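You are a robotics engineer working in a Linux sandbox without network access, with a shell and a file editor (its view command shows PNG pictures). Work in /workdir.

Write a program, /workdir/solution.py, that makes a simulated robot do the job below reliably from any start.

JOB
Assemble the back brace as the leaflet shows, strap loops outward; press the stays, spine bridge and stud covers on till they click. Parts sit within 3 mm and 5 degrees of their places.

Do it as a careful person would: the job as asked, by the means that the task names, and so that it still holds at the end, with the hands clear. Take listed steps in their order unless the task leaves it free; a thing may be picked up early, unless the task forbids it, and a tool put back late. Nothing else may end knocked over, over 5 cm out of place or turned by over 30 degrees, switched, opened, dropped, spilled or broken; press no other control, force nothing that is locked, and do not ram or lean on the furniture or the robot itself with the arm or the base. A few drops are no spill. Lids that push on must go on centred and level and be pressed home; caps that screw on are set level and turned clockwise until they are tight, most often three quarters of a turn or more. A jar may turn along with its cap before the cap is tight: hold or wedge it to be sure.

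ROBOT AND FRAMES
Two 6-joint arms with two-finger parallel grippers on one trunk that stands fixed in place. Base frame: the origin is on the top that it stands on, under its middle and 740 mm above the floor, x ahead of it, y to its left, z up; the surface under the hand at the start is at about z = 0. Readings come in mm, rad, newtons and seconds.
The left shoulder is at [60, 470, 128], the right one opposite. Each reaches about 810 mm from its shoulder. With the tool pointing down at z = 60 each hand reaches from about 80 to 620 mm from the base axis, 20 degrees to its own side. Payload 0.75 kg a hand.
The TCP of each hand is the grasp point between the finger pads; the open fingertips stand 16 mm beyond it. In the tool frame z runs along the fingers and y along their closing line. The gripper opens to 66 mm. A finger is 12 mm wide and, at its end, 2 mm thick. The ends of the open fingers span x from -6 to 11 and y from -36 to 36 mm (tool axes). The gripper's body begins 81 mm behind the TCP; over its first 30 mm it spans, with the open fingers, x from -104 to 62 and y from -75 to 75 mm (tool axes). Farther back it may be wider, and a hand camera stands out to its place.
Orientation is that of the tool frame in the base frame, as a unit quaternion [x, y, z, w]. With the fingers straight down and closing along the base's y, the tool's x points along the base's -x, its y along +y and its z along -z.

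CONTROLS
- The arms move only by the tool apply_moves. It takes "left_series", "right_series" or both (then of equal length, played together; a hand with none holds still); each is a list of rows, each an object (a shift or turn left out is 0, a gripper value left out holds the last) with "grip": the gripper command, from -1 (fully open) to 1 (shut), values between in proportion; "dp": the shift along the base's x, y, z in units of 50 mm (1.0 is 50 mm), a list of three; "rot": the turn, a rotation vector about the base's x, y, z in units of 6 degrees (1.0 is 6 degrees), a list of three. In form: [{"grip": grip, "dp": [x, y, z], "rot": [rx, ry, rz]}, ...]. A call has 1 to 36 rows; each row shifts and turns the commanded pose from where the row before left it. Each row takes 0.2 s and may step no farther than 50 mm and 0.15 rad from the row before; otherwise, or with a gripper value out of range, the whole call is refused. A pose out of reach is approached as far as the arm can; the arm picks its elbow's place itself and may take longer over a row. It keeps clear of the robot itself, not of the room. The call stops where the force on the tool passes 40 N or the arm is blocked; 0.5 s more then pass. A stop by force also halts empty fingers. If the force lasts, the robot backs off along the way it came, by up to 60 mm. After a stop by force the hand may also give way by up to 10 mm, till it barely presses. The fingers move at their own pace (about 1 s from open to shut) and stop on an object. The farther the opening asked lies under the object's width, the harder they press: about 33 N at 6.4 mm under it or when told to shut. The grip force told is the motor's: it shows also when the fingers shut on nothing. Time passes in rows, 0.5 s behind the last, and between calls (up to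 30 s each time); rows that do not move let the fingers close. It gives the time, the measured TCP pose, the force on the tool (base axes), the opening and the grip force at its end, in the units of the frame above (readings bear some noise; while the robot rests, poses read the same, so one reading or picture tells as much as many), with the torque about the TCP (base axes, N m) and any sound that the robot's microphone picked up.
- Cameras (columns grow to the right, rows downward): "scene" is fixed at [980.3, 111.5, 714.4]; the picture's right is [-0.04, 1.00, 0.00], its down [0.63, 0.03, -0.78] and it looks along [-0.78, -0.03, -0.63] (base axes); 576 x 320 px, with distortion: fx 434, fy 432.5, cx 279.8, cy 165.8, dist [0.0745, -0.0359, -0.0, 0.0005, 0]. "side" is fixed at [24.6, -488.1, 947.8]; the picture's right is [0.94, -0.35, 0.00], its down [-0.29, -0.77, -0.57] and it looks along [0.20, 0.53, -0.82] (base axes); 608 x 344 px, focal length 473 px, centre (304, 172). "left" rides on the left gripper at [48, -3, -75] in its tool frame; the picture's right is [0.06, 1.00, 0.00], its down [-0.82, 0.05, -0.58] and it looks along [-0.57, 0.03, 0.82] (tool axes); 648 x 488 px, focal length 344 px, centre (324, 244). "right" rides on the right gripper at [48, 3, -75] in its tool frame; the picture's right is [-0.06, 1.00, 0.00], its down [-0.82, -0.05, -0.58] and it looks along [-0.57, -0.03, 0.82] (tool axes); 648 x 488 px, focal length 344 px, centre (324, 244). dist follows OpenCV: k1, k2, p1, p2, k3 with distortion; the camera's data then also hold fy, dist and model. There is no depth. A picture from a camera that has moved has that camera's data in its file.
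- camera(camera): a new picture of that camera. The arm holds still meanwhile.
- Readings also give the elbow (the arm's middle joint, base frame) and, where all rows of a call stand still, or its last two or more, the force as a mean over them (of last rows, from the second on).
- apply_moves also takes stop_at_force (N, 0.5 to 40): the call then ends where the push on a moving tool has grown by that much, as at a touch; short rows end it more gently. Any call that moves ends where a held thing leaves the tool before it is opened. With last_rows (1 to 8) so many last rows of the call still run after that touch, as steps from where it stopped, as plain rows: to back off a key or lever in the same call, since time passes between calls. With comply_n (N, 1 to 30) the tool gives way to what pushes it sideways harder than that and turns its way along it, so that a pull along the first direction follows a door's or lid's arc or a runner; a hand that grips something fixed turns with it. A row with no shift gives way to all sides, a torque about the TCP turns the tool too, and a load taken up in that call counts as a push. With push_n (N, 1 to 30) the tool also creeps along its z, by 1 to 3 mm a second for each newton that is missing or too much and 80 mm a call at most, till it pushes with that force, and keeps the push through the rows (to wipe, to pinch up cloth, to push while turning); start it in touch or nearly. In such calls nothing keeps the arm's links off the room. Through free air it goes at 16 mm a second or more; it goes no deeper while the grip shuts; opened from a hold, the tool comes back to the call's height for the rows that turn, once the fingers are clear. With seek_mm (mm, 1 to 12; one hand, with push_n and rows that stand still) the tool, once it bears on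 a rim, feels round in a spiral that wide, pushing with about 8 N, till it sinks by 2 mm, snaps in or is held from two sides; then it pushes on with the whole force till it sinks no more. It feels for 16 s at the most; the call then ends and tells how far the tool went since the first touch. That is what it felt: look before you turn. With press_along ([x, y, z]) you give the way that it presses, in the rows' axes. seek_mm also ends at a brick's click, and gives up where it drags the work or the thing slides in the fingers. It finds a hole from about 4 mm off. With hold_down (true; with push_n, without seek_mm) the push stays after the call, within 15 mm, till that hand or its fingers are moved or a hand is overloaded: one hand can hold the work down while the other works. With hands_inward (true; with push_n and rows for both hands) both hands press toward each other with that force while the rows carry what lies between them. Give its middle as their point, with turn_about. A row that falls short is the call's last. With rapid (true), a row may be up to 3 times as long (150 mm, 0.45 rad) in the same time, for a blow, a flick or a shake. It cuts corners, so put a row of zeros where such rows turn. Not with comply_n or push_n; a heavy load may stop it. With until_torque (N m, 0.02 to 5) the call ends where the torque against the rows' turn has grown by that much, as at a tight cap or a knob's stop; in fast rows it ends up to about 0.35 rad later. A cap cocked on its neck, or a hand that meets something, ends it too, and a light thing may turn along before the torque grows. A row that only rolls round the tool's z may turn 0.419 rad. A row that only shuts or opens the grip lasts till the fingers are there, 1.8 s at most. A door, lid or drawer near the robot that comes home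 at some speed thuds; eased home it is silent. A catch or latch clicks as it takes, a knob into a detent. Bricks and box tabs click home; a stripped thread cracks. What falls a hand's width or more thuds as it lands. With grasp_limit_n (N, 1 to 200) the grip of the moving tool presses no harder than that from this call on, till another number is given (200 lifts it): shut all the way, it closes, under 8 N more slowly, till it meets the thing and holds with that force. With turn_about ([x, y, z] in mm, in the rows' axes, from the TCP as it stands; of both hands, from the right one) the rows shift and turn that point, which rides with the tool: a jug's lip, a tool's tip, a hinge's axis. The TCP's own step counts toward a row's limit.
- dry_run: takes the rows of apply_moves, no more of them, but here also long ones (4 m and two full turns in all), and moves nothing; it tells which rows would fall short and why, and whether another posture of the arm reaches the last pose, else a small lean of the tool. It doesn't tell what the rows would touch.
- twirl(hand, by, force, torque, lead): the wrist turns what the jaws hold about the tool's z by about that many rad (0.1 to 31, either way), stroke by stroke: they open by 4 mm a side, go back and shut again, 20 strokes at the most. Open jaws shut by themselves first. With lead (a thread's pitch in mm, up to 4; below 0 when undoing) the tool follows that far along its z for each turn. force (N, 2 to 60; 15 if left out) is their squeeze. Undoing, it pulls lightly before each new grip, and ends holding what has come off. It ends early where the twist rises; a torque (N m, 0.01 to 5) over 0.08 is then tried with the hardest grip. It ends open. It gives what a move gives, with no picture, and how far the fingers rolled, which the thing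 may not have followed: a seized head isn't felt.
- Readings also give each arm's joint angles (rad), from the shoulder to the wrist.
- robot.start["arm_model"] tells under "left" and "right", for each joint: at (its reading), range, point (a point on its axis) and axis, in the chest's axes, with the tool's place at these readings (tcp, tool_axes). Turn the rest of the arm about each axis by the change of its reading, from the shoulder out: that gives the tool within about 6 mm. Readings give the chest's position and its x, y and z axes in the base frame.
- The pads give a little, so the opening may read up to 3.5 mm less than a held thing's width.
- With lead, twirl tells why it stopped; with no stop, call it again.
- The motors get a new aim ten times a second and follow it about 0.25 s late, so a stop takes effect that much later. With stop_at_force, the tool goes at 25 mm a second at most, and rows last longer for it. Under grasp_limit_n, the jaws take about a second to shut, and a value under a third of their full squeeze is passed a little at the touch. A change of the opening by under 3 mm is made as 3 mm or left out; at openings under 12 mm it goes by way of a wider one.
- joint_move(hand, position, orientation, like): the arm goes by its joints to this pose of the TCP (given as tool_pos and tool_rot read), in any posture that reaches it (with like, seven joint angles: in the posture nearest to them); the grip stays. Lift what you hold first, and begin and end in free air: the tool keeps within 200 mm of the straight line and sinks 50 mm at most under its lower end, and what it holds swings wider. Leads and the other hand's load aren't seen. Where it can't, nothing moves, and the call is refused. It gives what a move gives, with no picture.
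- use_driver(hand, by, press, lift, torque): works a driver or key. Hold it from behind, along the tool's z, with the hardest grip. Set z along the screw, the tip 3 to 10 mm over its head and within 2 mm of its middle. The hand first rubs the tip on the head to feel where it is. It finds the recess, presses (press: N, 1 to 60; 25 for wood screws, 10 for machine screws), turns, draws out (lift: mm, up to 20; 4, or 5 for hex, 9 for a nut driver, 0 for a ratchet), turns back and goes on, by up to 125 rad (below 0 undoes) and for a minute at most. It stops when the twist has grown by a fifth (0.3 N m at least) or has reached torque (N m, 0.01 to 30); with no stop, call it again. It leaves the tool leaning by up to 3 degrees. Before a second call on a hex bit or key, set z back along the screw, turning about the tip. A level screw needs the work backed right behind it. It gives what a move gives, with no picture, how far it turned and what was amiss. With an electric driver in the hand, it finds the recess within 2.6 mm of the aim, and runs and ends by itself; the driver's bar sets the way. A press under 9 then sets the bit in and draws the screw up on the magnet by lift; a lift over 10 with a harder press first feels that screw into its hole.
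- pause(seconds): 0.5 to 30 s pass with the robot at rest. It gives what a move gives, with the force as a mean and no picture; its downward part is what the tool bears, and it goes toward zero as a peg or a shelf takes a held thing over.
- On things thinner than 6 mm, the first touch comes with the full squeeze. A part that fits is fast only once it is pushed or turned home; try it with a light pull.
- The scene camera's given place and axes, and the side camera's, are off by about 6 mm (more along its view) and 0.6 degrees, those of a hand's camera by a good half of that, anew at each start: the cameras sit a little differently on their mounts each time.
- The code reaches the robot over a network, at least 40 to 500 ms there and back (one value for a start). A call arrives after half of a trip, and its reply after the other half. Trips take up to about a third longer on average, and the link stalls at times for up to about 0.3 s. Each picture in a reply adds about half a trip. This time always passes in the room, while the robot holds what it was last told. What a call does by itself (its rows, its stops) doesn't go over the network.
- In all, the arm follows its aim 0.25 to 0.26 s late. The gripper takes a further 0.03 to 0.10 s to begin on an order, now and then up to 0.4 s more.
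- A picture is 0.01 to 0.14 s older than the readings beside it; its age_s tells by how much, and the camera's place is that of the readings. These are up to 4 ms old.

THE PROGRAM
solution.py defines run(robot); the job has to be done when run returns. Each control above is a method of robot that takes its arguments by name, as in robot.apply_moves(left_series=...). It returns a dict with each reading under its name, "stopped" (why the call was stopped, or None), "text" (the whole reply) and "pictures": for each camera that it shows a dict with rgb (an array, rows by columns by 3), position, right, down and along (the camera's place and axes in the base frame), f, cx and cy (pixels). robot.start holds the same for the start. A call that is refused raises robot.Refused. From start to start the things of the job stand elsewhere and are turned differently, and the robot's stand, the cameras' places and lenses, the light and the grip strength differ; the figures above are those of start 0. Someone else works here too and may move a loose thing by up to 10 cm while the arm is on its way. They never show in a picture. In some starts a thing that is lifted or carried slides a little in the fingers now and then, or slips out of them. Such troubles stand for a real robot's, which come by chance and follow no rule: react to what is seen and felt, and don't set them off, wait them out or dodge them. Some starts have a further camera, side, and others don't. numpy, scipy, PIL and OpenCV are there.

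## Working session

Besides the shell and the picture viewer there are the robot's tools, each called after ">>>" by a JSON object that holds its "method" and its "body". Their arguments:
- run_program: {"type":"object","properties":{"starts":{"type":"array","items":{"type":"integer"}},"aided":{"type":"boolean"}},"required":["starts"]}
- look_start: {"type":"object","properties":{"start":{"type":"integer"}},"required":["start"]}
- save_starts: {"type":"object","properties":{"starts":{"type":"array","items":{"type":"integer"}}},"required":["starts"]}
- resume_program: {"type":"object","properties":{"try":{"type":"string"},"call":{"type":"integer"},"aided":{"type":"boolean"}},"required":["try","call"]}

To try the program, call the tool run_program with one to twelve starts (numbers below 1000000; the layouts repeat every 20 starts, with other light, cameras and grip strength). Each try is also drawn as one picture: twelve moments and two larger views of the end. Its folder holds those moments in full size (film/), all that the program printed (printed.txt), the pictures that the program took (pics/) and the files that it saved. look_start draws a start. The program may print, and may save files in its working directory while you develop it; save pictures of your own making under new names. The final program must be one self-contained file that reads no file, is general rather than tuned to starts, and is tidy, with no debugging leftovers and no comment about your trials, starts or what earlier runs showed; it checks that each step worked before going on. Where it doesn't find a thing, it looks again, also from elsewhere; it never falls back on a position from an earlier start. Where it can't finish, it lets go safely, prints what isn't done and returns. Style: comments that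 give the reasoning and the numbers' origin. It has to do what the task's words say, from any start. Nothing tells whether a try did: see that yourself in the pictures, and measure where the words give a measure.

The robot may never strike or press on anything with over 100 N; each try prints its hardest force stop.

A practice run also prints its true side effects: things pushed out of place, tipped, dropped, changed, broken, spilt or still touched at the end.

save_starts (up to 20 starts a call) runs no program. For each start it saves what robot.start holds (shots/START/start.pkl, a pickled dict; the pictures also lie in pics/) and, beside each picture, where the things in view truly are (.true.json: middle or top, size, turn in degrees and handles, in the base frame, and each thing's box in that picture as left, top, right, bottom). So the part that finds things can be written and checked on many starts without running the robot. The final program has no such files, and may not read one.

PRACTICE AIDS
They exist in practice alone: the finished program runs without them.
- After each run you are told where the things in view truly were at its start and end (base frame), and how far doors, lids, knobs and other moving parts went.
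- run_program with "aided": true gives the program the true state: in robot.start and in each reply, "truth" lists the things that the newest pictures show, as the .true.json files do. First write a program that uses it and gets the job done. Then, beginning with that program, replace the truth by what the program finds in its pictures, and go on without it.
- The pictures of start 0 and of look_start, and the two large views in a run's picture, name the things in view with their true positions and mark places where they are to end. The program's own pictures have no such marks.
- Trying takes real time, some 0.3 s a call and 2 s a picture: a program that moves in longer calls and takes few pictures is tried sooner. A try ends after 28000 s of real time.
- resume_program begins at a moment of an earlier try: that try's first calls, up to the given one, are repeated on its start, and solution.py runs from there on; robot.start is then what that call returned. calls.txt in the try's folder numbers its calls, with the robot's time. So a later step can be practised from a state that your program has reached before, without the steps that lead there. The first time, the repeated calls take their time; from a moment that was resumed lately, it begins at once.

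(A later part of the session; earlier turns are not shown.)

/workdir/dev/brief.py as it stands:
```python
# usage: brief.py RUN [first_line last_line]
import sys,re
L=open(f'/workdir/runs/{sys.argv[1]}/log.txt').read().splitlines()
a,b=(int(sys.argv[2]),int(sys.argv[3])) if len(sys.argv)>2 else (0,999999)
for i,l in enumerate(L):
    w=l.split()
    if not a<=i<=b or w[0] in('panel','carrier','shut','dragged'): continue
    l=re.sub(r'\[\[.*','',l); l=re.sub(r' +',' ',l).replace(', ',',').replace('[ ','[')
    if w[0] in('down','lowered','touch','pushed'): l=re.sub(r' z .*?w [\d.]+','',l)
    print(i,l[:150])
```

View /tmp/m.png

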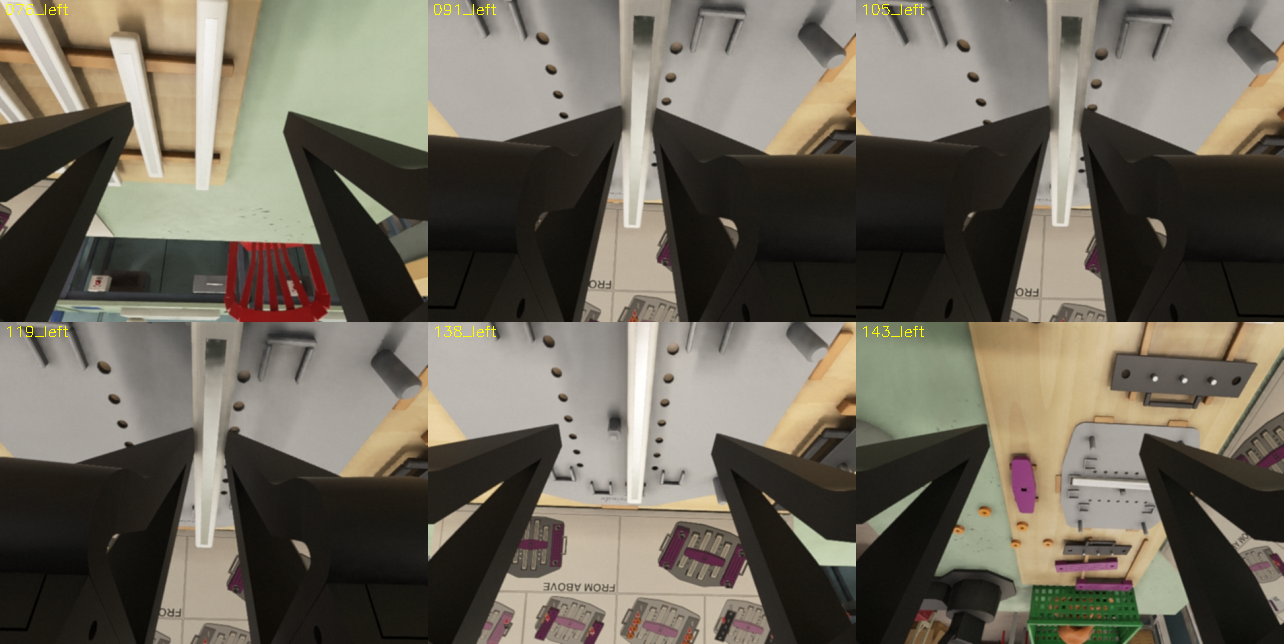

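>>> {"method": "run_program", "body": {"starts": [52,53,56,43], "aided": true}}

```text
start 52: the program ran to its end; ended at 2875 s after 2003 calls; force stops 0; side effects: none; picture: runs/038_start52/film.png
truly, at the start (base frame, mm): pulley carrier middle [405.0, -128.0, 24.0], turned -90.0 degrees; lace pulley middle [112.0, 67.0, 4.0], turned 101.0 degrees; lace pulley middle [149.0, -3.0, 4.0], turned 164.0 degrees; lace pulley middle [104.0, -94.0, 4.0], turned 97.0 degrees; pulley cover middle [426.0, -230.0, 16.0], turned 87.0 degrees; pulley carrier middle [405.0, 222.0, 24.0], turned -90.0 degrees; lace pulley middle [145.0, -185.0, 4.0], turned -57.0 degrees; lace pulley middle [234.0, -185.0, 13.0], turned 93.0 degrees; lace pulley middle [201.0, -239.0, 13.0], turned -30.0 degrees; pulley cover middle [405.0, -290.0, 24.0], turned -90.0 degrees; short stay middle [405.0, 376.0, 21.0], turned -90.0 degrees; long stay middle [405.0, 420.0, 21.0], turned -90.0 degrees; long stay middle [405.0, 332.0, 21.0], turned -90.0 degrees; short stay middle [405.0, 288.0, 21.0], turned -90.0 degrees; stud cover middle [289.0, 417.0, 15.0], turned -112.0 degrees; stud cover middle [150.0, 268.0, 6.0], turned 149.0 degrees
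truly, at the end (base frame, mm): pulley carrier middle [379.0, -43.0, 20.0], turned -90.0 degrees; lace pulley middle [411.0, 144.0, 22.0], turned -17.0 degrees; lace pulley middle [380.0, 143.0, 22.0], turned -150.0 degrees; lace pulley middle [349.0, 144.0, 22.0], turned -59.0 degrees; pulley cover middle [379.0, 144.0, 25.0], turned -90.0 degrees; pulley carrier middle [380.0, 152.0, 20.0], turned 90.0 degrees; lace pulley middle [379.0, -35.0, 22.0], turned 24.0 degrees; lace pulley middle [410.0, -36.0, 22.0], turned -45.0 degrees; lace pulley middle [348.0, -35.0, 22.0], turned -28.0 degrees; pulley cover middle [379.0, -36.0, 25.0], turned -90.0 degrees; short stay middle [379.0, 6.0, 17.0], turned 90.0 degrees; long stay middle [379.0, 38.0, 17.0], turned 90.0 degrees; long stay middle [379.0, 70.0, 17.0], turned -90.0 degrees; short stay middle [379.0, 102.0, 17.0], turned -90.0 degrees; stud cover middle [319.0, -36.0, 38.0], turned 175.0 degrees; stud cover middle [439.0, -36.0, 38.0], turned 142.0 degrees
Step 2: the long stay is no longer where it was.
Step 4: the short stay did not click, and shows its underside.
The brace is assembled.
done 19 cpu 205 MB 453

start 53: the program ran to its end; ended at 1414 s after 710 calls; force stops 3, the hardest at 42 N; side effects: none; picture: runs/038_start53/film.png
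truly, at the start (base frame, mm): pulley carrier middle [385.0, -141.0, 21.0], turned 82.0 degrees; lace pulley middle [189.0, -204.0, 13.0], turned -45.0 degrees; lace pulley middle [168.0, 101.0, 4.0], turned 163.0 degrees; lace pulley middle [144.0, -241.0, 4.0], turned 125.0 degrees; pulley cover middle [405.0, -215.0, 24.0], turned -90.0 degrees; pulley carrier middle [405.0, 222.0, 24.0], turned -90.0 degrees; lace pulley middle [171.0, -108.0, 4.0], turned -150.0 degrees; lace pulley middle [231.0, -122.0, 13.0], turned -5.0 degrees; lace pulley middle [133.0, -60.0, 4.0], turned 41.0 degrees; pulley cover middle [323.0, -302.0, 16.0], turned -102.0 degrees; short stay middle [405.0, 376.0, 21.0], turned -90.0 degrees; long stay middle [405.0, 420.0, 21.0], turned -90.0 degrees; long stay middle [405.0, 332.0, 21.0], turned -90.0 degrees; short stay middle [405.0, 288.0, 21.0], turned -90.0 degrees; stud cover middle [213.0, 327.0, 15.0], turned -19.0 degrees; stud cover middle [145.0, 209.0, 6.0], turned -40.0 degrees
truly, at the end (base frame, mm): pulley carrier middle [385.0, -141.0, 21.0], turned 82.0 degrees; lace pulley middle [189.0, -204.0, 13.0], turned -45.0 degrees; lace pulley middle [168.0, 101.0, 4.0], turned 163.0 degrees; lace pulley middle [144.0, -241.0, 4.0], turned 125.0 degrees; pulley cover middle [405.0, -215.0, 24.0], turned -90.0 degrees; pulley carrier middle [405.0, 222.0, 24.0], turned -90.0 degrees; lace pulley middle [171.0, -108.0, 4.0], turned -150.0 degrees; lace pulley middle [231.0, -122.0, 13.0], turned -5.0 degrees; lace pulley middle [133.0, -60.0, 4.0], turned 41.0 degrees; pulley cover middle [323.0, -302.0, 16.0], turned -102.0 degrees; short stay middle [405.0, 376.0, 21.0], turned -90.0 degrees; long stay middle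 [378.0, 71.0, 17.0], turned -90.0 degrees; long stay middle [378.0, 39.0, 17.0], turned -90.0 degrees; short stay middle [405.0, 288.0, 21.0], turned -90.0 degrees; stud cover middle [213.0, 327.0, 15.0], turned -19.0 degrees; stud cover middle [145.0, 209.0, 6.0], turned -40.0 degrees
Step 2: the left arm was stopped: stopped in row 16 (left hand): the h
Step 2: the long stay did not click, and shows its underside.
Step 2: there is no room for the hand where the long stay has to go.
Step 2: the fingers met something on the way down to the long stay.
Step 2: the fingers met something on the way down to the long stay.
Step 2: the long stay is not between the fingers.
Step 2: the long stay is not between the fingers.
Step 2: the long stay is no longer where it was.
Step 2: the left arm was stopped: stopped in row 3 (left hand): the fo
Step 2: the left arm was stopped: stopped in row 3 (left hand): the fo
Step 2: the left arm was stopped: stopped in row 3 (left hand): the fo
GIVING UP step 2 failed 12 times
Not fitted: long stay (step 2), short stay (step 3), short stay (step 
done 1 cpu 100 MB 371

start 56: the program ran to its end; ended at 1111 s after 449 calls; force stops 0; side effects: none; picture: runs/038_start56/film.png
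truly, at the start (base frame, mm): pulley carrier middle [363.0, -225.0, 23.0], turned -93.0 degrees; lace pulley middle [198.0, -199.0, 13.0], turned 107.0 degrees; lace pulley middle [138.0, -42.0, 4.0], turned -117.0 degrees; lace pulley middle [175.0, -118.0, 8.0], turned 12.0 degrees; pulley cover middle [450.0, -314.0, 16.0], turned -77.0 degrees; pulley carrier middle [405.0, 122.0, 24.0], turned -90.0 degrees; lace pulley middle [216.0, -338.0, 13.0], turned -4.0 degrees; lace pulley middle [148.0, -302.0, 4.0], turned -69.0 degrees; lace pulley middle [124.0, -227.0, 4.0], turned 178.0 degrees; pulley cover middle [405.0, -390.0, 24.0], turned -90.0 degrees; short stay middle [405.0, 276.0, 21.0], turned -90.0 degrees; long stay middle [405.0, 320.0, 21.0], turned -90.0 degrees; long stay middle [405.0, 232.0, 21.0], turned -90.0 degrees; short stay middle [405.0, 188.0, 21.0], turned -90.0 degrees; stud cover middle [157.0, 206.0, 6.0], turned -172.0 degrees; stud cover middle [218.0, 273.0, 15.0], turned -117.0 degrees
truly, at the end (base frame, mm): pulley carrier middle [363.0, -225.0, 23.0], turned -93.0 degrees; lace pulley middle [198.0, -199.0, 13.0], turned 107.0 degrees; lace pulley middle [138.0, -42.0, 4.0], turned -117.0 degrees; lace pulley middle [175.0, -118.0, 8.0], turned 12.0 degrees; pulley cover middle [450.0, -314.0, 16.0], turned -77.0 degrees; pulley carrier middle [405.0, 122.0, 24.0], turned -90.0 degrees; lace pulley middle [216.0, -338.0, 13.0], turned -4.0 degrees; lace pulley middle [148.0, -302.0, 4.0], turned -69.0 degrees; lace pulley middle [124.0, -227.0, 4.0], turned 178.0 degrees; pulley cover middle [405.0, -390.0, 24.0], turned -90.0 degrees; short stay middle [405.0, 276.0, 21.0], turned -90.0 degrees; long stay middle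 [447.0, 200.0, 24.0], turned -91.0 degrees; long stay middle [380.0, -30.0, 17.0], turned -90.0 degrees; short stay middle [406.0, 185.0, 21.0], turned -89.0 degrees; stud cover middle [157.0, 206.0, 6.0], turned -172.0 degrees; stud cover middle [218.0, 273.0, 15.0], turned -117.0 degrees
Step 2: the long stay is not between the fingers.
Step 2: the fingers cannot get at the long stay.
Step 2: the fingers cannot get at the long stay.
Step 2: the long stay is not between the fingers.
Step 2: the long stay is no longer where it was.
Step 2: the fingers cannot get at the long stay.
Step 2: the fingers cannot get at the long stay.
Step 2: the long stay is no longer where it was.
Step 2: the long stay lies otherwise than it seemed to.
Step 2: the long stay is no longer where it was.
Step 2: the fingers cannot get at the long stay.
Step 2: the fingers cannot get at the long stay.
GIVING UP step 2 failed 12 times
Not fitted: long stay (step 2), short stay (step 3), short stay (step 
done 1 cpu 440 MB 352

start 43: the program ran to its end; ended at 2119 s after 1208 calls; force stops 11, the hardest at 50 N; side effects: none; picture: runs/038_start43/film.png
truly, at the start (base frame, mm): pulley carrier middle [320.0, -52.0, 22.0], turned -90.0 degrees; lace pulley middle [283.0, -186.0, 13.0], turned -94.0 degrees; lace pulley middle [178.0, -133.0, 9.0], turned 104.0 degrees; lace pulley middle [109.0, -75.0, 4.0], turned 141.0 degrees; pulley cover middle [457.0, -185.0, 16.0], turned 88.0 degrees; pulley carrier middle [405.0, 272.0, 24.0], turned -90.0 degrees; lace pulley middle [141.0, -179.0, 4.0], turned 98.0 degrees; lace pulley middle [142.0, 35.0, 4.0], turned 139.0 degrees; lace pulley middle [120.0, 120.0, 4.0], turned 111.0 degrees; pulley cover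 middle [365.0, -268.0, 16.0], turned 90.0 degrees; short stay middle [405.0, 426.0, 21.0], turned -90.0 degrees; long stay middle [405.0, 470.0, 21.0], turned -90.0 degrees; long stay middle [405.0, 382.0, 21.0], turned -90.0 degrees; short stay middle [405.0, 338.0, 21.0], turned -90.0 degrees; stud cover middle [238.0, 394.0, 15.0], turned -35.0 degrees; stud cover middle [141.0, 363.0, 6.0], turned 160.0 degrees
truly, at the end (base frame, mm): pulley carrier middle [320.0, -52.0, 22.0], turned -90.0 degrees; lace pulley middle [283.0, -186.0, 13.0], turned -94.0 degrees; lace pulley middle [178.0, -133.0, 9.0], turned 104.0 degrees; lace pulley middle [109.0, -75.0, 4.0], turned 141.0 degrees; pulley cover middle [457.0, -185.0, 16.0], turned 88.0 degrees; pulley carrier middle [405.0, 272.0, 24.0], turned -90.0 degrees; lace pulley middle [141.0, -179.0, 4.0], turned 98.0 degrees; lace pulley middle [142.0, 35.0, 4.0], turned 139.0 degrees; lace pulley middle [120.0, 120.0, 4.0], turned 111.0 degrees; pulley cover middle [365.0, -268.0, 16.0], turned 90.0 degrees; short stay middle [379.0, 155.0, 17.0], turned 90.0 degrees; long stay middle [379.0, 90.0, 17.0], turned -90.0 degrees; long stay middle [379.0, 122.0, 17.0], turned -90.0 degrees; short stay middle [405.0, 338.0, 21.0], turned -90.0 degrees; stud cover middle [238.0, 394.0, 15.0], turned -35.0 degrees; stud cover middle [141.0, 363.0, 6.0], turned 160.0 degrees
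Step 2: the long stay lies otherwise than it seemed to.
Step 2: the long stay lies otherwise than it seemed to.
Step 2: the long stay is no longer where it was.
Step 2: no long stay is to be seen.
Step 3: the left arm was stopped: stopped in row 4 (left hand): the fo
Step 3: the left arm was stopped: stopped in row 6 (left hand): the fo
Step 3: the left arm was stopped: stopped in row 3 (left hand): the fo
Step 3: the left arm was stopped: stopped in row 5 (left hand): the fo
Step 3: the left arm was stopped: stopped in row 3 (left hand): the fo
Step 3: the left arm was stopped: stopped in row 3 (left hand): the fo
Step 3: the left arm was stopped: stopped in row 3 (left hand): the fo
Step 3: the left arm was stopped: stopped in row 5 (left hand): the fo
Step 3: the left arm was stopped: stopped in row 3 (left hand): the fo
Step 3: the left arm was stopped: stopped in row 4 (left hand): the fo
Step 3: the left arm was stopped: stopped in row 4 (left hand): the fo
GIVING UP step 3 failed 12 times
Not fitted: short stay (step 3), short stay (step 4), spine bridge (st
done 2 cpu 1014 MB 484
```

```bash
cd /workdir; cut -c1-210 runs/038_start53/log.txt | sed 's/  */ /g' | head -150
```

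```text
 stock 19 of 19 [('pley', -247, -115, 0, 0), ('pley', -236, -296, 0, 0), ('sver', -235, 154, 0, 0), ('sdge', -155, 0, 16, 0), ('pley', -209, -163, -1, 0), ('pley', -213, 46, 0, 0), ('pley', -149, -177, 8, 0),
0 long stay [ 24. 366. 17.] ('left', (-22, 2.5, 0, 0), 3.3, True)
 lying #24 186 0.98 0.96 [ 0.6 -0.7 0.2 0. -0.1 -0. ] z 17.2
 down @66 z 20.0 F [-1. 1. 2.] w 26.0 [ 1. -1.1 -0.2] 
 shut @67 z 19.6 F [-1. 0. 1.] w 12.8 
Step 1: the left arm was stopped: injected.
 stock 19 of 19 [('pley', -247, -115, -1, 0), ('pley', -236, -296, 0, 0), ('sver', -235, 154, 0, 0), ('sdge', -155, 0, 16, 0), ('pley', -209, -163, -1, 0), ('pley', -212, 46, 0, 0), ('pley', -149, -177, 8, 0)
0 long stay [25. 70. 12.] ('left', (-22, 2.5, 0, 10), 4.1, True)
 lying #35 170 1.0 1.0 [ 0.3 -0.4 0.8 -0.3 0.2 0.1] z 13.1
 down @106 z 17.2 F [-2. 3. 0.] w 26.0 [ 1.4 -1.5 -0.7] 
 down @112 z 16.5 F [-2. 1. 1.] w 26.0 [0.2 0.1 0. ] 
 shut @113 z 15.8 F [-3. 4. 1.] w 12.8 
 held #36 148 0.91 0.8 [ 0.2 -0.2 0.2 0. 0.1 -0.1] z 45.0
 panel #36 168 0.99 1.0 [ 0. 0.1 -0.1 -0. 0. 0. ] z -0.1
 lowered 1.3 @129 z 16.7 F [-2. 2. 12.] w 12.8 [[1.2,0.4,-5.5],[1.0,0.6,-5.2],[-0.0,0.5,-1.9],[-0.6,0.5,-1.6],[-1.0,0.7,-1.5],[-1.0,0.8,-1.3]]
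 seated #37 167 1.0 1.0 [ 0.6 -0.8 1.4 -0.1 0.3 -0. ] z 14.4
 touch left (0, 9.0, 0, 0) 1.1 @147 z 22.1 F [-4. 5. 7.] w 0.0 [[0.4,-0.1,-3.2],[0.3,-0.3,-1.1],[0.1,-0.4,-1.1],[0.0,-0.3,-1.1],[0.0,-0.3,-1.1]]
 pushed @152 z 20.7 F [-2. 2. 26.] w 0.0 [ 0.4 -1.1 0.3] snap [[-1.0,0.0,9.0,0.1,-0.1,0.1],[2.0,-3.0,16.0,0.1,-0.8,0.4],[3.0,-3.0,19.0,0.2,-0.7,0.4],[-2.0,1.0,22.0,0.2,-0.8,0.4],[-2.0,2.0,26.0,0.4,-0.8,1.4
1 long stay [ 26. 278. 15.] ('left', (-22, 2.5, 0, 10), 3.6, True)
 lying #38 173 1.0 1.0 [ 0.9 -0.2 0.4 0. -0.1 -0. ] z 15.4
 down @164 z 18.1 F [-2. -1. 1.] w 26.0 [0.9 0.4 0.6] 
 shut @165 z 18.0 F [ 0. -0. 2.] w 12.8 
Step 2: the left arm was stopped: injected.
 stock 18 of 18 [('ltay', 52, 132, 8, 0)]
1 long stay [ 52. 132. 8.] ('left', (-36, 2.5, 0, 0), 4.7, True)
 lying #49 194 1.0 1.0 [-0. -0. 0.5 -0.1 -0. 0.1] z 9.0
 down @205 z 12.1 F [-2. 0. 1.] w 26.0 [ 0.9 -0.6 -0.6] 
 shut @206 z 11.9 F [-1. 0. 4.] w 12.8 
Step 2: the left arm was stopped: stopped in row 16 (left hand): the held thing left the tool; the commanded pose is now the measured one.
 stock 18 of 18 [('ltay', 49, 35, 20, 4)]
1 long stay [49. 35. 20.] ('left', (22, 2.5, 0, -10), 4.8, True)
 lying #60 150 0.94 0.79 [ 0. -0.8 -0.3 -0.2 0.1 -0.4] z 20.0
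 down @245 z 19.9 F [-1. 2. 0.] w 26.0 [ 1.1 -1. 1.7] 
 shut @246 z 19.3 F [-0. 2. 1.] w 12.9 
 travel 125 False @246 z 19.3 F [-0. 2. 1.] w 12.9 
 held #61 116 0.98 1.0 [-0.5 -0.3 -0.5 0.1 -0.2 0.4] z 41.5
 panel #61 147 0.99 1.0 [ 0.2 -0.2 -0.3 0. -0. 0. ] z -0.3
 lowered 0.2 @262 z 14.8 F [-0. -1. 4.] w 12.8 [[-0.1,0.3,-8.1],[-0.5,-0.0,-5.6],[-0.1,-0.5,-3.2],[-0.5,0.1,-1.5],[-0.3,0.7,-0.2]]
 seated #62 156 1.0 1.0 [-0. 0.6 -0.2 -0. -0.2 -0.1] z 12.8
 touch left (0, 9.0, 0, 26) -0.0 @280 z 23.2 F [-1. -1. 5.] w 0.0 [[-0.9,1.5,-4.8],[-1.2,1.8,-4.8],[-0.8,0.9,-2.3],[-0.7,0.6,-1.2],[-0.6,0.5,-0.2],[-0.9,0.7,0.0]]
 pushed @292 z 21.8 F [14. -8. 21.] w 0.0 [4.1 0. 0.1] [[4.0,-3.0,13.0,1.3,-0.7,0.2],[4.0,-0.0,17.0,1.4,-0.8,0.3],[6.0,1.0,22.0,1.8,-1.0,0.4],[5.0,3.0,20.0,1.9,-1.1,0.4],[6.0,5.0,28.0,2.1,-1.8,0.6],[4.0,8.
Step 2: the long stay did not click, and shows its underside.
 stock 18 of 18 [('ltay^', -1, -16, 12, 0)]
Step 2: there is no room for the hand where the long stay has to go.
 stock 18 of 18 [('ltay^', 0, -16, 12, 0)]
1 long stay^ [ -0. -16. 12.] ('left', (-22, 1.5, 0, -10), 6.6, False)
 lying #83 104 0.99 1.0 [ 0.4 -0.2 0.7 0.3 -0.1 -0.3] z 12.9
 down @352 z 21.3 F [-7. 9. 6.] w 21.2 [ 2.3 -16.8 -6.1] 
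Step 2: the fingers met something on the way down to the long stay.
 stock 18 of 18 [('ltay^', 0, -16, 12, 0)]
1 long stay^ [ -0. -16. 12.] ('left', (-68, 1.5, 180, -35), 11.5, True)
 lying #94 100 1.0 1.0 [-1.5 -0.4 0.5 -0. -0.1 0.1] z 12.8
 down @390 z 22.5 F [-2. 1. 6.] w 25.8 [-0.7 4.7 -5.5] 
Step 2: the fingers met something on the way down to the long stay.
 stock 18 of 18 [('ltay^', -1, -16, 12, 0)]
1 long stay^ [ -1. -16. 12.] ('left', (-68, 1.5, 180, -35), 16.8, True)
 lying #105 106 1.0 1.0 [-0.6 0.1 -0.1 0. -0.1 -0. ] z 12.3
 down @425 z 18.0 F [ 1. -2. 1.] w 25.5 [-3. 2.9 -1.6] 
 down @431 z 18.9 F [ 0. -2. 1.] w 25.5 [-2.3 3.7 -2.5] 
 down @437 z 17.1 F [-2. 7. 2.] w 25.5 [-0.1 0.2 -0.7] 
 shut @438 z 17.2 F [-2. 4. 3.] w 19.2 
Step 2: the long stay is not between the fingers.
 stock 18 of 18 [('ltay^', -1, -17, 12, 0)]
1 long stay^ [ -1. -17. 12.] ('left', (-68, 1.5, 180, -35), 16.8, True)
 lying #116 97 1.0 1.0 [-0.7 0.3 -0.1 -0. -0.1 -0. ] z 12.2
 down @472 z 16.9 F [-2. 6. 3.] w 25.8 [ 2.9 0.7 -0.6] 
 down @477 z 16.8 F [-2. 6. 3.] w 25.8 [ 2.1 -0.9 -0.5] 
 down @483 z 16.8 F [-2. 6. 2.] w 25.8 [ 0.4 -0.1 -0.5] 
 shut @484 z 16.9 F [-1. 6. 2.] w 19.2 
Step 2: the long stay is not between the fingers.
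 stock 18 of 18 [('ltay^', -1, -16, 12, 0)]
1 long stay^ [ -1. -16. 12.] None
 drag (0, 9.0, 90, 10) [-51.88 -30.14 0. ] @508 z 245.8 F [-0. -0. -4.] w 66.0 
 lying #127 241 0.99 1.0 [-0. -0.1 -0.1 -0. 0.1 -0.1] z 11.9
 dragged @524 z 21.8 F [-1. 0. 7.] w 22.3 [-0.3 0.7 -0. ] [[0.2,-0.3,-1.2],[0.1,-0.2,-1.2],[0.1,-0.2,-1.2],[-0.6,0.6,-1.1]]
 dragged @525 z 21.6 F [ 2. -3. 10.] w 22.3 [-0.3 0.7 -0. ] 
 dragged @526 z 21.5 F [ 4. -3. 10.] w 22.3 [-0.3 0.7 -0. ] 
 dragged @527 z 21.5 F [ 5. -3. 9.] w 22.3 [-0.3 0.7 -0. ] 
 dragged @528 z 21.6 F [ 6. -3. 10.] w 21.9 [-0.6 0.8 -0. ] 
 dragged @529 z 21.7 F [ 8. -3. 10.] w 21.6 [-1.2 0.7 -0. ] 
 dragged @530 z 21.7 F [ 7. 1. 10.] w 21.4 [-1.3 0.8 -0. ] 
 dragged @531 z 21.6 F [10. -0. 9.] w 21.2 [-1.4 0.8 -0. ] 
 dragged @532 z 21.7 F [10. 1. 10.] w 21.1 [-1.6 0.9 -0. ] 
 dragged @533 z 21.9 F [8. 1. 9.] w 21.4 [-9.2 -4.2 -0. ] 
 dragged @534 z 21.6 F [ 8. 2. 10.] w 21.2 [-10.6 -4.9 -0. ] 
 dragged @535 z 16.4 F [2. 2. 3.] w 21.8 [-35.8 -17.1 -0. ] 
 dragged @536 z 16.2 F [4. 0. 5.] w 21.8 [-35.7 -17. -0. ] 
 dragged @537 z 16.1 F [6. 1. 6.] w 21.8 [-35.7 -17. -0. ] 
 dragged @538 z 16.1 F [4. 5. 5.] w 21.4 [-35.8 -16.9 -0. ] 
 dragged @539 z 16.2 F [8. 1. 8.] w 21.4 [-35.8 -16.9 -0. ] 
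 dragged @540 z 16.1 F [7. 6. 6.] w 21.2 [-35.9 -16.8 -0. ] 
 dragged @541 z 16.1 F [7. 6. 8.] w 21.2 [-35.9 -16.9 -0. ] 
 dragged @542 z 16.2 F [8. 8. 4.] w 20.9 [-36.1 -16.9 -0. ] 
 dragged @543 z 16.1 F [9. 8. 4.] w 20.7 [-36.1 -16.8 -0. ] 
 dragged @544 z 16.1 F [ 8. 12. 5.] w 20.7 [-36.2 -16.9 -0. ] 
 lying #128 241 0.59 0.05 [ 2.7 17. 0.1 -0.1 0. -0.2] z 12.2
Step 2: the long stay is no longer where it was.
 stock 18 of 18 [('ltay', -2, -17, 12, 1)]
 seated #139 240 1.0 1.0 [ 0.3 -0.3 -0.4 0.1 0.2 0. ] z 11.9
 touch left (0, 9.0, 0, 10) -0.3 @589 z 21.6 F [ 2. -2. 10.] w 0.0 [[0.7,-0.6,-4.4],[-0.1,0.2,-4.4],[-0.8,0.8,-2.1],[-1.2,1.1,-1.8],[-1.2,1.1,0.2],[-1.4,1.4,0.3]]
Step 2: the left arm was stopped: stopped in row 3 (left hand): the force on the tool passed its limit at 41 N (the readings are from after the stop); the commanded pose is now the measured one.
 stock 18 of 18 [('ltay', -2, -16, 12, 0)]
 seated #150 178 1.0 1.0 [-0.1 0.1 0.1 0. 0.3 -0. ] z 12.4
 touch left (0, 9.0, 90, 10) 0.1 @642 z 22.0 F [ 3. -3. 9.] w 21.9 [[3.0,-1.0,12.0,-0.0,-0.1,-0.0],[6.0,-5.0,15.0,-0.1,-0.2,-0.0],[2.0,1.0,19.0,0.2,-0.4,0.0],[4.0,-1.0,24.0,0.4,-0.5,0.0],[4.0,2.0,26.0,0.4
Step 2: the left arm was stopped: stopped in row 3 (left hand): the force on the tool passed its limit at 42 N (the readings are from after the stop); the commanded pose is now the measured one.
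 stock 18 of 18 [('ltay', -2, -16, 12, 0)]
 seated #161 239 0.98 0.96 [ 0.7 0.1 -0.4 -0. 0.1 -0.1] z 12.1
 touch left (0, 9.0, 0, 10) -0.2 @694 z 21.7 F [-1. 2. 9.] w 0.0 [[-2.0,1.0,12.0,0.1,-0.5,-0.1],[-0.0,-2.0,17.0,0.1,-0.6,-0.1],[-1.0,-2.0,18.0,0.2,-0.7,-0.1],[-1.0,-1.0,24.0,0.1,-1.0,-0.2],[-1.0,-0.0,27.
Step 2: the left arm was stopped: stopped in row 3 (left hand): the force on the tool passed its limit at 40 N (the readings are from after the stop); the commanded pose is now the measured one.
GIVING UP step 2 failed 12 times
Not fitted: long stay (step 2), short stay (step 3), short stay (step 4), spine bridge (step 5), pulley carrier (step 6), pulley carrier (step 7), pulley (step 8), pulley (step 9), pulley (step 10), pulley (ste
done 1 cpu 100 MB 371
```

```bash
cd /workdir; cat dev/vw.py; python dev/vw.py 038_start53 /tmp/m.png 3 0.66 49 60 61 62 83 94; python dev/brief.py 038_start56 | cut -c1-170 | sed -n 12,110p
```

```text
# usage: vw.py RUN out cols scale idx...   (views by number in views.pkl; 'l' lists them)
import sys,pickle,cv2,numpy as np
sys.path.insert(0,'/workdir/dev')
V=pickle.load(open(f'/workdir/runs/{sys.argv[1]}/views.pkl','rb'))['views']
if sys.argv[2]=='l':
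    print(' '.join(f"{i}{v['hand'][0]}{'s' if v.get('survey') else ''}@{v['call']}" for i,v in enumerate(V))); sys.exit()
cols,scale=int(sys.argv[3]),float(sys.argv[4]); ims=[]
for a in sys.argv[5:]:
    i=int(a); im=cv2.imdecode(V[i]['rgb'],1)[...,::-1].copy()
    im=cv2.resize(im,None,fx=scale,fy=scale,interpolation=cv2.INTER_CUBIC if scale>1 else cv2.INTER_AREA)
    cv2.putText(im,a,(4,14),0,0.5,(0,255,255),1); ims.append(im)
while len(ims)%cols: ims.append(np.zeros_like(ims[0]))
cv2.imwrite(sys.argv[2],np.vstack([np.hstack(ims[r:r+cols]) for r in range(0,len(ims),cols)]))
14  seated #37 158 1.0 1.0 [0.3 -0.5 0.8 -0.1 0.1 0.1] z 13.8
15  touch right (0,9.0,90,10) 0.7 @143 
16  pushed @150 [0.1 -0.3 0.6] snap 
17 1 long stay* [42. 237. 29.] ('left',(0,8.5,0,0),3.1,True)
18  lying #38 84 0.96 0.62 [0. 2.1 0.2 -4.6 1.1 -0.7] z 27.4
19  down @163 [0.4 0.6 -0.8] 
21 Step 2: the long stay is not between the fingers.
22  stock 18 of 18 [('ltay*',124,238,17,69)]
23 1 long stay* [124. 238. 17.] None
24 Step 2: the fingers cannot get at the long stay.
25  stock 18 of 18 [('ltay*',124,238,18,69)]
26 1 long stay* [124. 238. 18.] None
27 Step 2: the fingers cannot get at the long stay.
28  stock 18 of 18 [('ltay*',42,238,29,40)]
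29 1 long stay* [42. 238. 29.] ('left',(-22,8.5,0,0),3.4,True)
30  lying #69 92 0.89 0.45 [-0.1 1.7 0. -3.8 2.4 -0.5] z 27.8
31  down @244 [0.8 0.1 -0.2] 
33 Step 2: the long stay is not between the fingers.
34  stock 18 of 18 [('ltay',44,243,20,34)]
35 1 long stay [44. 243. 20.] ('left',(-48,2.5,0,0),4.8,False)
36  lying #80 194 0.73 0.22 [-0.4 0.5 0. 0.1 -1.7 -0.7] z 19.7
37 Step 2: the long stay is no longer where it was.
38  stock 18 of 18 [('ltay',85,237,31,66)]
39 1 long stay [85. 237. 31.] None
40 Step 2: the fingers cannot get at the long stay.
41  stock 18 of 18 [('ltay*',122,237,17,69)]
42 1 long stay* [122. 237. 17.] None
43 Step 2: the fingers cannot get at the long stay.
44  stock 18 of 18 [('ltay',39,243,21,35)]
45 1 long stay [39. 243. 21.] ('left',(-72,2.5,0,-18),7.3,False)
46  lying #111 195 0.74 0.13 [-0.7 5. -1. 35.2 -2.5 -0.3] z 17.1
47 Step 2: the long stay is no longer where it was.
48  stock 18 of 18 [('ltay',37,243,21,35)]
49 1 long stay [37. 243. 21.] ('left',(-72,2.5,0,10),5.9,False)
50  lying #122 161 0.76 0.45 [2.5 1.1 -3.4 35.3 -2.7 1. ] z 17.1
51 Step 2: the long stay lies otherwise than it seemed to.
52  stock 18 of 18 [('ltay*',40,244,17,0)]
53 1 long stay* [40. 244. 17.] ('left',(-36,8.5,0,10),4.0,True)
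54  lying #133 179 0.78 0.15 [0. -1. -0.1 0. -0.2 0.2] z 17.0
55 Step 2: the long stay is no longer where it was.
56  stock 18 of 18 [('ltay*',0,4,19,71)]
57 1 long stay* [0. 4. 19.] None
58 Step 2: the fingers cannot get at the long stay.
59  stock 18 of 18 [('ltay*',1,4,19,71)]
60 1 long stay* [1. 4. 19.] None
61 Step 2: the fingers cannot get at the long stay.
62 GIVING UP step 2 failed 12 times
63 Not fitted: long stay (step 2),short stay (step 3),short stay (step 4),spine bridge (step 5),pulley carrier (step 6),pulley carrier (step 7),pulley (s
64 done 1 cpu 440 MB 352
```

View /tmp/m.png

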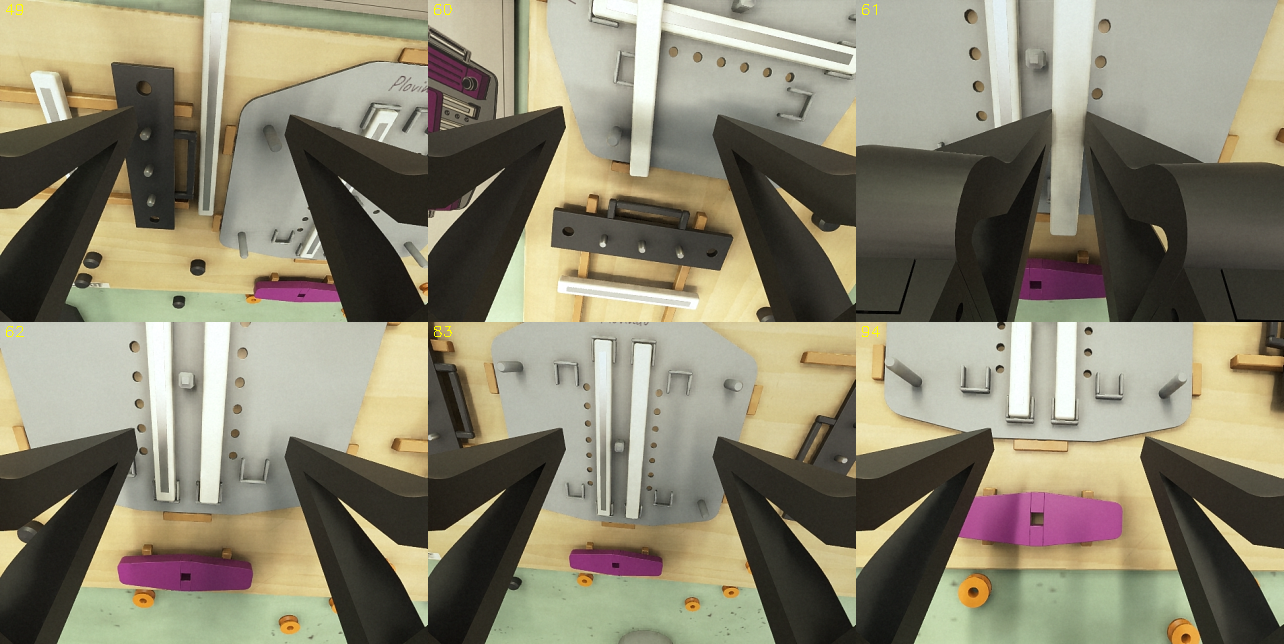

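```bash
cd /workdir; python dev/brief.py 038_start56 | cut -c1-150 | sed -n 1,12p; python dev/vw.py 038_start56 /tmp/m.png 3 0.66 24 38 69 80 111 133; python dev/brief.py 038_start43 | cut -c1-150 | sed -n 12,100p
```

```text
0  stock 19 of 19 [('pley',-256,-182,0,0),('pley',-242,3,0,0),('pley',-232,-257,0,0),('pley',-164,-293,9,0),('sver',-162,318,9,0),('sver',-98,319,9,0)
1 0 long stay [24. 366. 17.] ('left',(-36,2.5,0,18),5.9,True)
2  lying #24 168 0.9 0.72 [-0.1 -0.7 -0. 0. 0.3 -0.1] z 16.9
3  down @66 [0.6 0.3 0.2] 
5 Step 1: the left arm was stopped: injected.
6  stock 19 of 19 [('pley',-256,-182,0,0),('pley',-242,3,0,0),('pley',-232,-257,0,0),('pley',-164,-293,9,0),('sver',-162,318,9,0),('sver',-98,319,9,0)
7 0 long stay [24. 277. 17.] ('left',(-22,2.5,0,18),6.3,True)
8  lying #35 162 0.85 0.57 [0.4 -0.5 0. 0. 0.4 -0. ] z 17.0
9  down @107 [0.2 0. 0.6] 
11  held #36 127 0.78 0.36 [0.1 -0.1 0.1 0. 0. 0.1] z 45.4
13  lowered 1.7 @124 
14  seated #37 158 1.0 1.0 [0.3 -0.5 0.8 -0.1 0.1 0.1] z 13.8
14  seated #37 78 1.0 1.0 [0.4 -0.1 0.6 -0.1 -0.3 -0.2] z 13.6
15  touch left (0,9.0,90,-10) 1.5 @143 
16  pushed @147 [-0. 1.1 -0.2] snap 
17 1 long stay [47. 133. 9.] ('left',(48,2.5,0,10),4.3,True)
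18  lying #38 119 0.98 1.0 [0. -0.9 -0. 0.1 0.1 0.2] z 9.0
19  down @159 [0.7 0.6 0.4] 
21 Step 2: the left arm was stopped: injected.
22  stock 18 of 18 [('ltay',23,35,18,10)]
23 1 long stay [23. 35. 18.] ('left',(72,4.8,0,26),14.3,True)
24  lying #49 55 0.96 1.0 [-3. -2.7 -4.7 -10.4 0.1 -0. ] z 12.9
25 Step 2: the long stay lies otherwise than it seemed to.
26  stock 18 of 18 [('ltay*',21,33,12,0)]
27 1 long stay* [21. 33. 12.] ('left',(-72,8.5,0,0),6.5,True)
28  lying #60 182 0.96 0.67 [1.2 5.4 4.7 47.3 -1.7 0.7] z 17.1
29 Step 2: the long stay lies otherwise than it seemed to.
30  stock 17 of 18 [('ltay*',27,33,12,0)]
31  stock 18 of 18 [('ltay*',27,33,12,0)]
32 1 long stay* [27. 33. 12.] ('left',(72,8.5,0,18),7.0,True)
33  lying #81 47 0.91 0.85 [-0.8 -0.4 0.8 -0. 0.2 -0.1] z 12.7
34  down @274 [1.5 -1.7 2.5] 
35  down @280 [0.2 0. 0.6] 
37  travel 55 True @281 z 20.1 F [-2. 2. 1.] w 6.8 
38  lowered 0.3 @292 
39 1 long stay [-306. 108. 0.] ('left',(-22,2.5,0,0),3.9,True)
40  lying #82 184 0.92 0.02 [-0. 0.5 -0. -0. 0.2 0.3] z -0.0
41 Step 2: the long stay is no longer where it was.
42  stock 17 of 18 []
43  stock 17 of 18 []
44  stock 16 of 18 []
45 Step 2: no long stay is to be seen.
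46  stock 16 of 18 []
47  stock 18 of 18 [('ltay',-305,117,0,0)]
48 1 long stay [-305. 117. -0.] ('left',(22,2.5,0,10),4.6,True)
49  lying #133 141 1.0 1.0 [0.3 -1.1 0.1 0.1 0. 0.1] z 0.1
50  down @418 [0. -0. 0.8] 
52  held #134 113 0.76 0.7 [0.2 0. 0.3 -0. -0. 0. ] z 46.2
54  lowered 1.3 @435 
55  seated #135 74 1.0 1.0 [0.3 -0.7 0.5 0.1 -0.3 -0.2] z 13.5
56  touch left (0,9.0,0,-10) 1.2 @453 
57  pushed @457 [-0.2 -0.6 -0.5] snap 
58 2 short stay [25. 321. 16.] ('left',(0,2.5,0,0),3.1,True)
59  lying #136 151 0.99 1.0 [-0.4 -0.5 0.5 0.2 -0. 0.1] z 16.9
60  down @469 [-0.7 0.4 0.5] 
62 Step 3: the left arm was stopped: injected.
63  stock 17 of 17 [('stay',25,234,17,0),('stay',40,263,17,0)]
64 2 short stay [40. 263. 17.] ('left',(-15,2.5,0,10),3.6,True)
65  lying #147 156 1.0 1.0 [0.2 -0.5 -0.1 0.1 0.4 -0. ] z 17.1
66  down @510 [-0.4 0.2 -0.4] 
68  held #148 126 0.67 0.57 [0. 0.1 -0.1 0.1 0.4 0.4] z 47.3
70  lowered 0.5 @527 
71  seated #149 78 1.0 1.0 [-0.1 -0.1 -0.4 0.1 0.2 -0.1] z 12.6
72  touch left (0,9.0,90,0) 0.1 @546 
73 Step 3: the left arm was stopped: stopped in row 4 (left hand): the force on the tool passed its limit at 41 N (the readings are from after the sto
74  stock 17 of 17 [('stay',25,234,17,0),('stay',1,48,12,0)]
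75  seated #160 188 0.98 0.98 [-0.1 -0.1 -0.9 -0.1 0.3 -0.1] z 11.5
76  touch left (0,9.0,0,0) 0.1 @602 
77 Step 3: the left arm was stopped: stopped in row 6 (left hand): the force on the tool passed its limit at 42 N (the readings are from after the sto
78  stock 17 of 17 [('stay',25,234,16,0),('stay',1,48,13,0)]
79  seated #171 141 1.0 1.0 [0.3 -0.7 0.4 0.1 0.4 0. ] z 13.0
80  touch left (0,9.0,90,18) 0.2 @658 
81 Step 3: the left arm was stopped: stopped in row 3 (left hand): the force on the tool passed its limit at 50 N (the readings are from after the sto
82  stock 16 of 17 [('stay',25,234,17,0),('stay',1,50,12,0)]
83  stock 16 of 17 [('stay',25,233,17,0),('stay',1,50,12,0)]
84  stock 16 of 17 [('stay',25,233,17,0),('stay',2,50,12,0)]
85  seated #202 79 1.0 1.0 [-0. -0.5 -0.1 -0. 0. -0.1] z 11.9
86  touch left (0,9.0,90,0) 0.3 @756 
87 Step 3: the left arm was stopped: stopped in row 5 (left hand): the force on the tool passed its limit at 43 N (the readings are from after the sto
88  stock 17 of 17 [('stay',25,234,16,0),('stay',1,49,12,0)]
89  seated #213 149 1.0 1.0 [0.2 -0.4 0.3 0.2 0.7 0. ] z 12.8
90  touch left (0,9.0,0,10) 0.3 @811 
91 Step 3: the left arm was stopped: stopped in row 3 (left hand): the force on the tool passed its limit at 42 N (the readings are from after the sto
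92  stock 17 of 17 [('stay',25,234,17,0),('stay',-1,49,12,0)]
93 2 short stay [-1. 49. 12.] ('left',(0,2.5,0,0),3.7,True)
94  lying #224 80 0.99 1.0 [0.4 -0.5 0.1 0. -0.1 -0.1] z 12.4
95  down @860 [0.8 -0. -0.1] 
97  held #225 126 0.54 0.21 [0.4 0.1 0.5 -0.1 -0.8 0. ] z 45.6
99  lowered 1.7 @877 
100  seated #226 80 1.0 1.0 [-0.3 -0.4 -0.6 0. 0.3 -0.3] z 12.4
101  touch left (0,9.0,90,10) 3.1 @894 
102 Step 3: the left arm was stopped: stopped in row 3 (left hand): the force on the tool passed its limit at 44 N (the readings are from after the st
103  stock 17 of 17 [('stay',25,233,17,0),('stay',-3,49,13,0)]
104  seated #237 188 0.99 1.0 [0.6 -0.1 0.8 -0.2 1.6 -0.3] z 14.1
105  touch left (0,9.0,90,18) 3.0 @948 
106 Step 3: the left arm was stopped: stopped in row 3 (left hand): the force on the tool passed its limit at 45 N (the readings are from after the st
107  stock 17 of 17 [('stay',25,234,17,0),('stay',-1,50,13,0)]
108  seated #248 103 1.0 1.0 [-0.6 0. 0.9 -0. 0.3 0.2] z 14.3
109  touch left (0,9.0,90,10) 3.1 @1003 
110 Step 3: the left arm was stopped: stopped in row 5 (left hand): the force on the tool passed its limit at 47 N (the readings are from after the st
111  stock 16 of 17 [('stay',25,234,16,0),('stay',-2,50,13,0)]
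```

View /tmp/m.png

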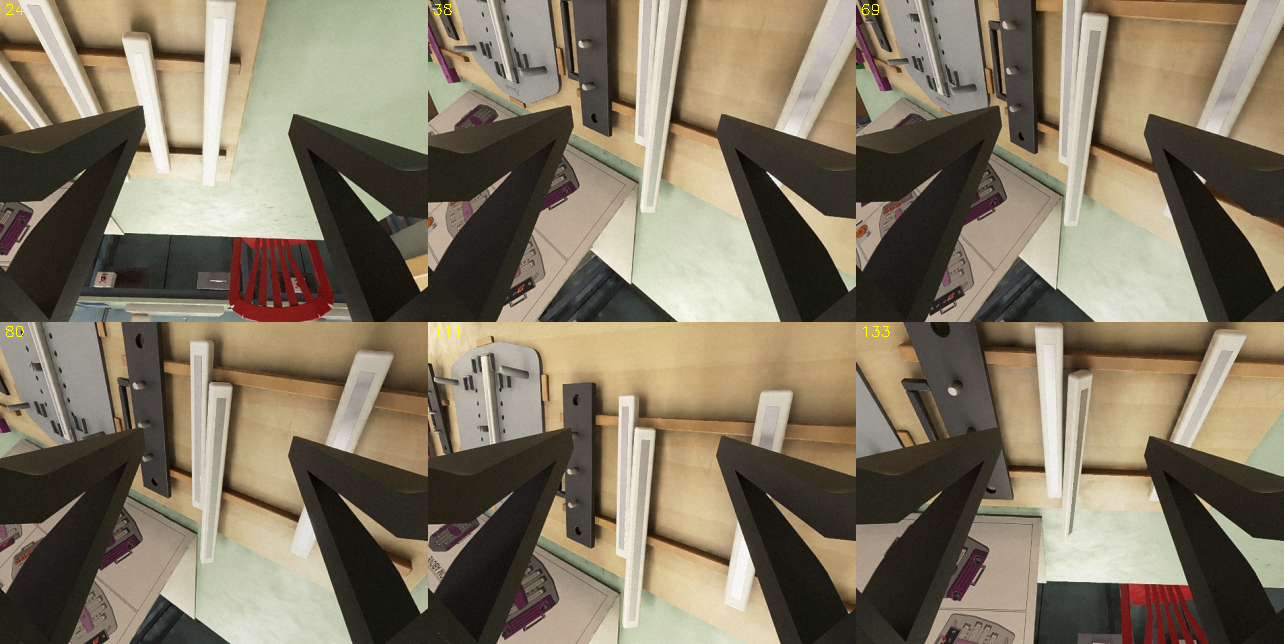

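```bash
cd /workdir; grep -n "shut" runs/038_start56/log.txt | cut -c1-80; python dev/vw.py 038_start43 /tmp/m.png 3 0.66 49 60 82 83 147 148; cat dev/tinlay.py; cat dev/tstock.py
```

```text
5:   shut @67 z 21.4 F [-1. -0.  1.] w 12.9    
11:   shut @108 z 20.2 F [-0. -0.  4.] w 12.9    
21:   shut @164 z 33.6 F [-1. -1.  1.] w 0.0    
33:   shut @245 z 34.7 F [-1.  0.  2.] w 0.0    
import sys,glob; sys.path.insert(0,'/workdir/dev')
from harness import *
def mk(j):
    v=View(dict(rgb=cv2.imdecode(j['rgb'],1),f=j['f'],cx=j['cx'],cy=j['cy']),j['camera']); v.free=np.unpackbits(j['free'])[:v.free.size].reshape(v.free.shape).astype(bool); return v
def cases():
    for f in sorted(glob.glob('/workdir/runs/0[23]*/views.pkl')):
        run=f.split('/')[-2]
        if run<'023': continue
        V=pickle.load(open(f,'rb'))['views']
        for i,j in enumerate(V):
            for what,T,T0 in j.get('fits',[]):
                if what in('lying','seated'):
                    name,_=min(j['bodies'],key=lambda b:np.linalg.norm(b[1][:3,3]-T0[:3,3]))
                    if 'stay' in name: yield run,i,what,name,T,j
if __name__=='__main__':
    C=list(cases()); pickle.dump(C,open('/tmp/staycases.pkl','wb')); print(len(C))
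# usage: tstock.py RUN step first_view [drop index of loose to forget]
import sys,time; sys.path.insert(0,'/workdir/dev')
from harness import *
import core,rec,truth
class Dummy: n=0
def state(run,step):
    j=load_ck(Dummy(),run,f's{step}'); j.__dict__.setdefault('suspects',[]); return j
def true_at(run,i,D,L=None):
    L=L or rec.load('/workdir/runs/'+run); py,_=truth.truth(int(run.split('start')[1])); out={}
    for j in D['views'][i:i+10]:
        for t in L[j['call']-D.get('offset',0)][2].get('truth',[]): out[(t['name'],tuple(t['centre']))]=(t['name'],np.array(t['centre'])-[380,py,0],t['yaw'],t['tilt'])
    return list(out.values())
if __name__=='__main__':
    run,step,i=sys.argv[1],int(sys.argv[2]),int(sys.argv[3])
    core.self_debug=lambda k,p,s,f,S: print('   ',k.name,p[:2],round(float(s),2),f.count,round(f.support,2),round(f.weakest,2),f.pose[:3,3].round(),round(yaw_of(f.pose)/DEG),round(tilt_of(f.pose)/DEG))
    job=state(run,step); vs,D=loadviews(run); t=time.time()
    job.take_stock(vs[i:i+10]); print(round(time.time()-t),'s')
    print([t for t in true_at(run,i,D) if t[3] or np.abs(t[1][:2]).max()<140])
```

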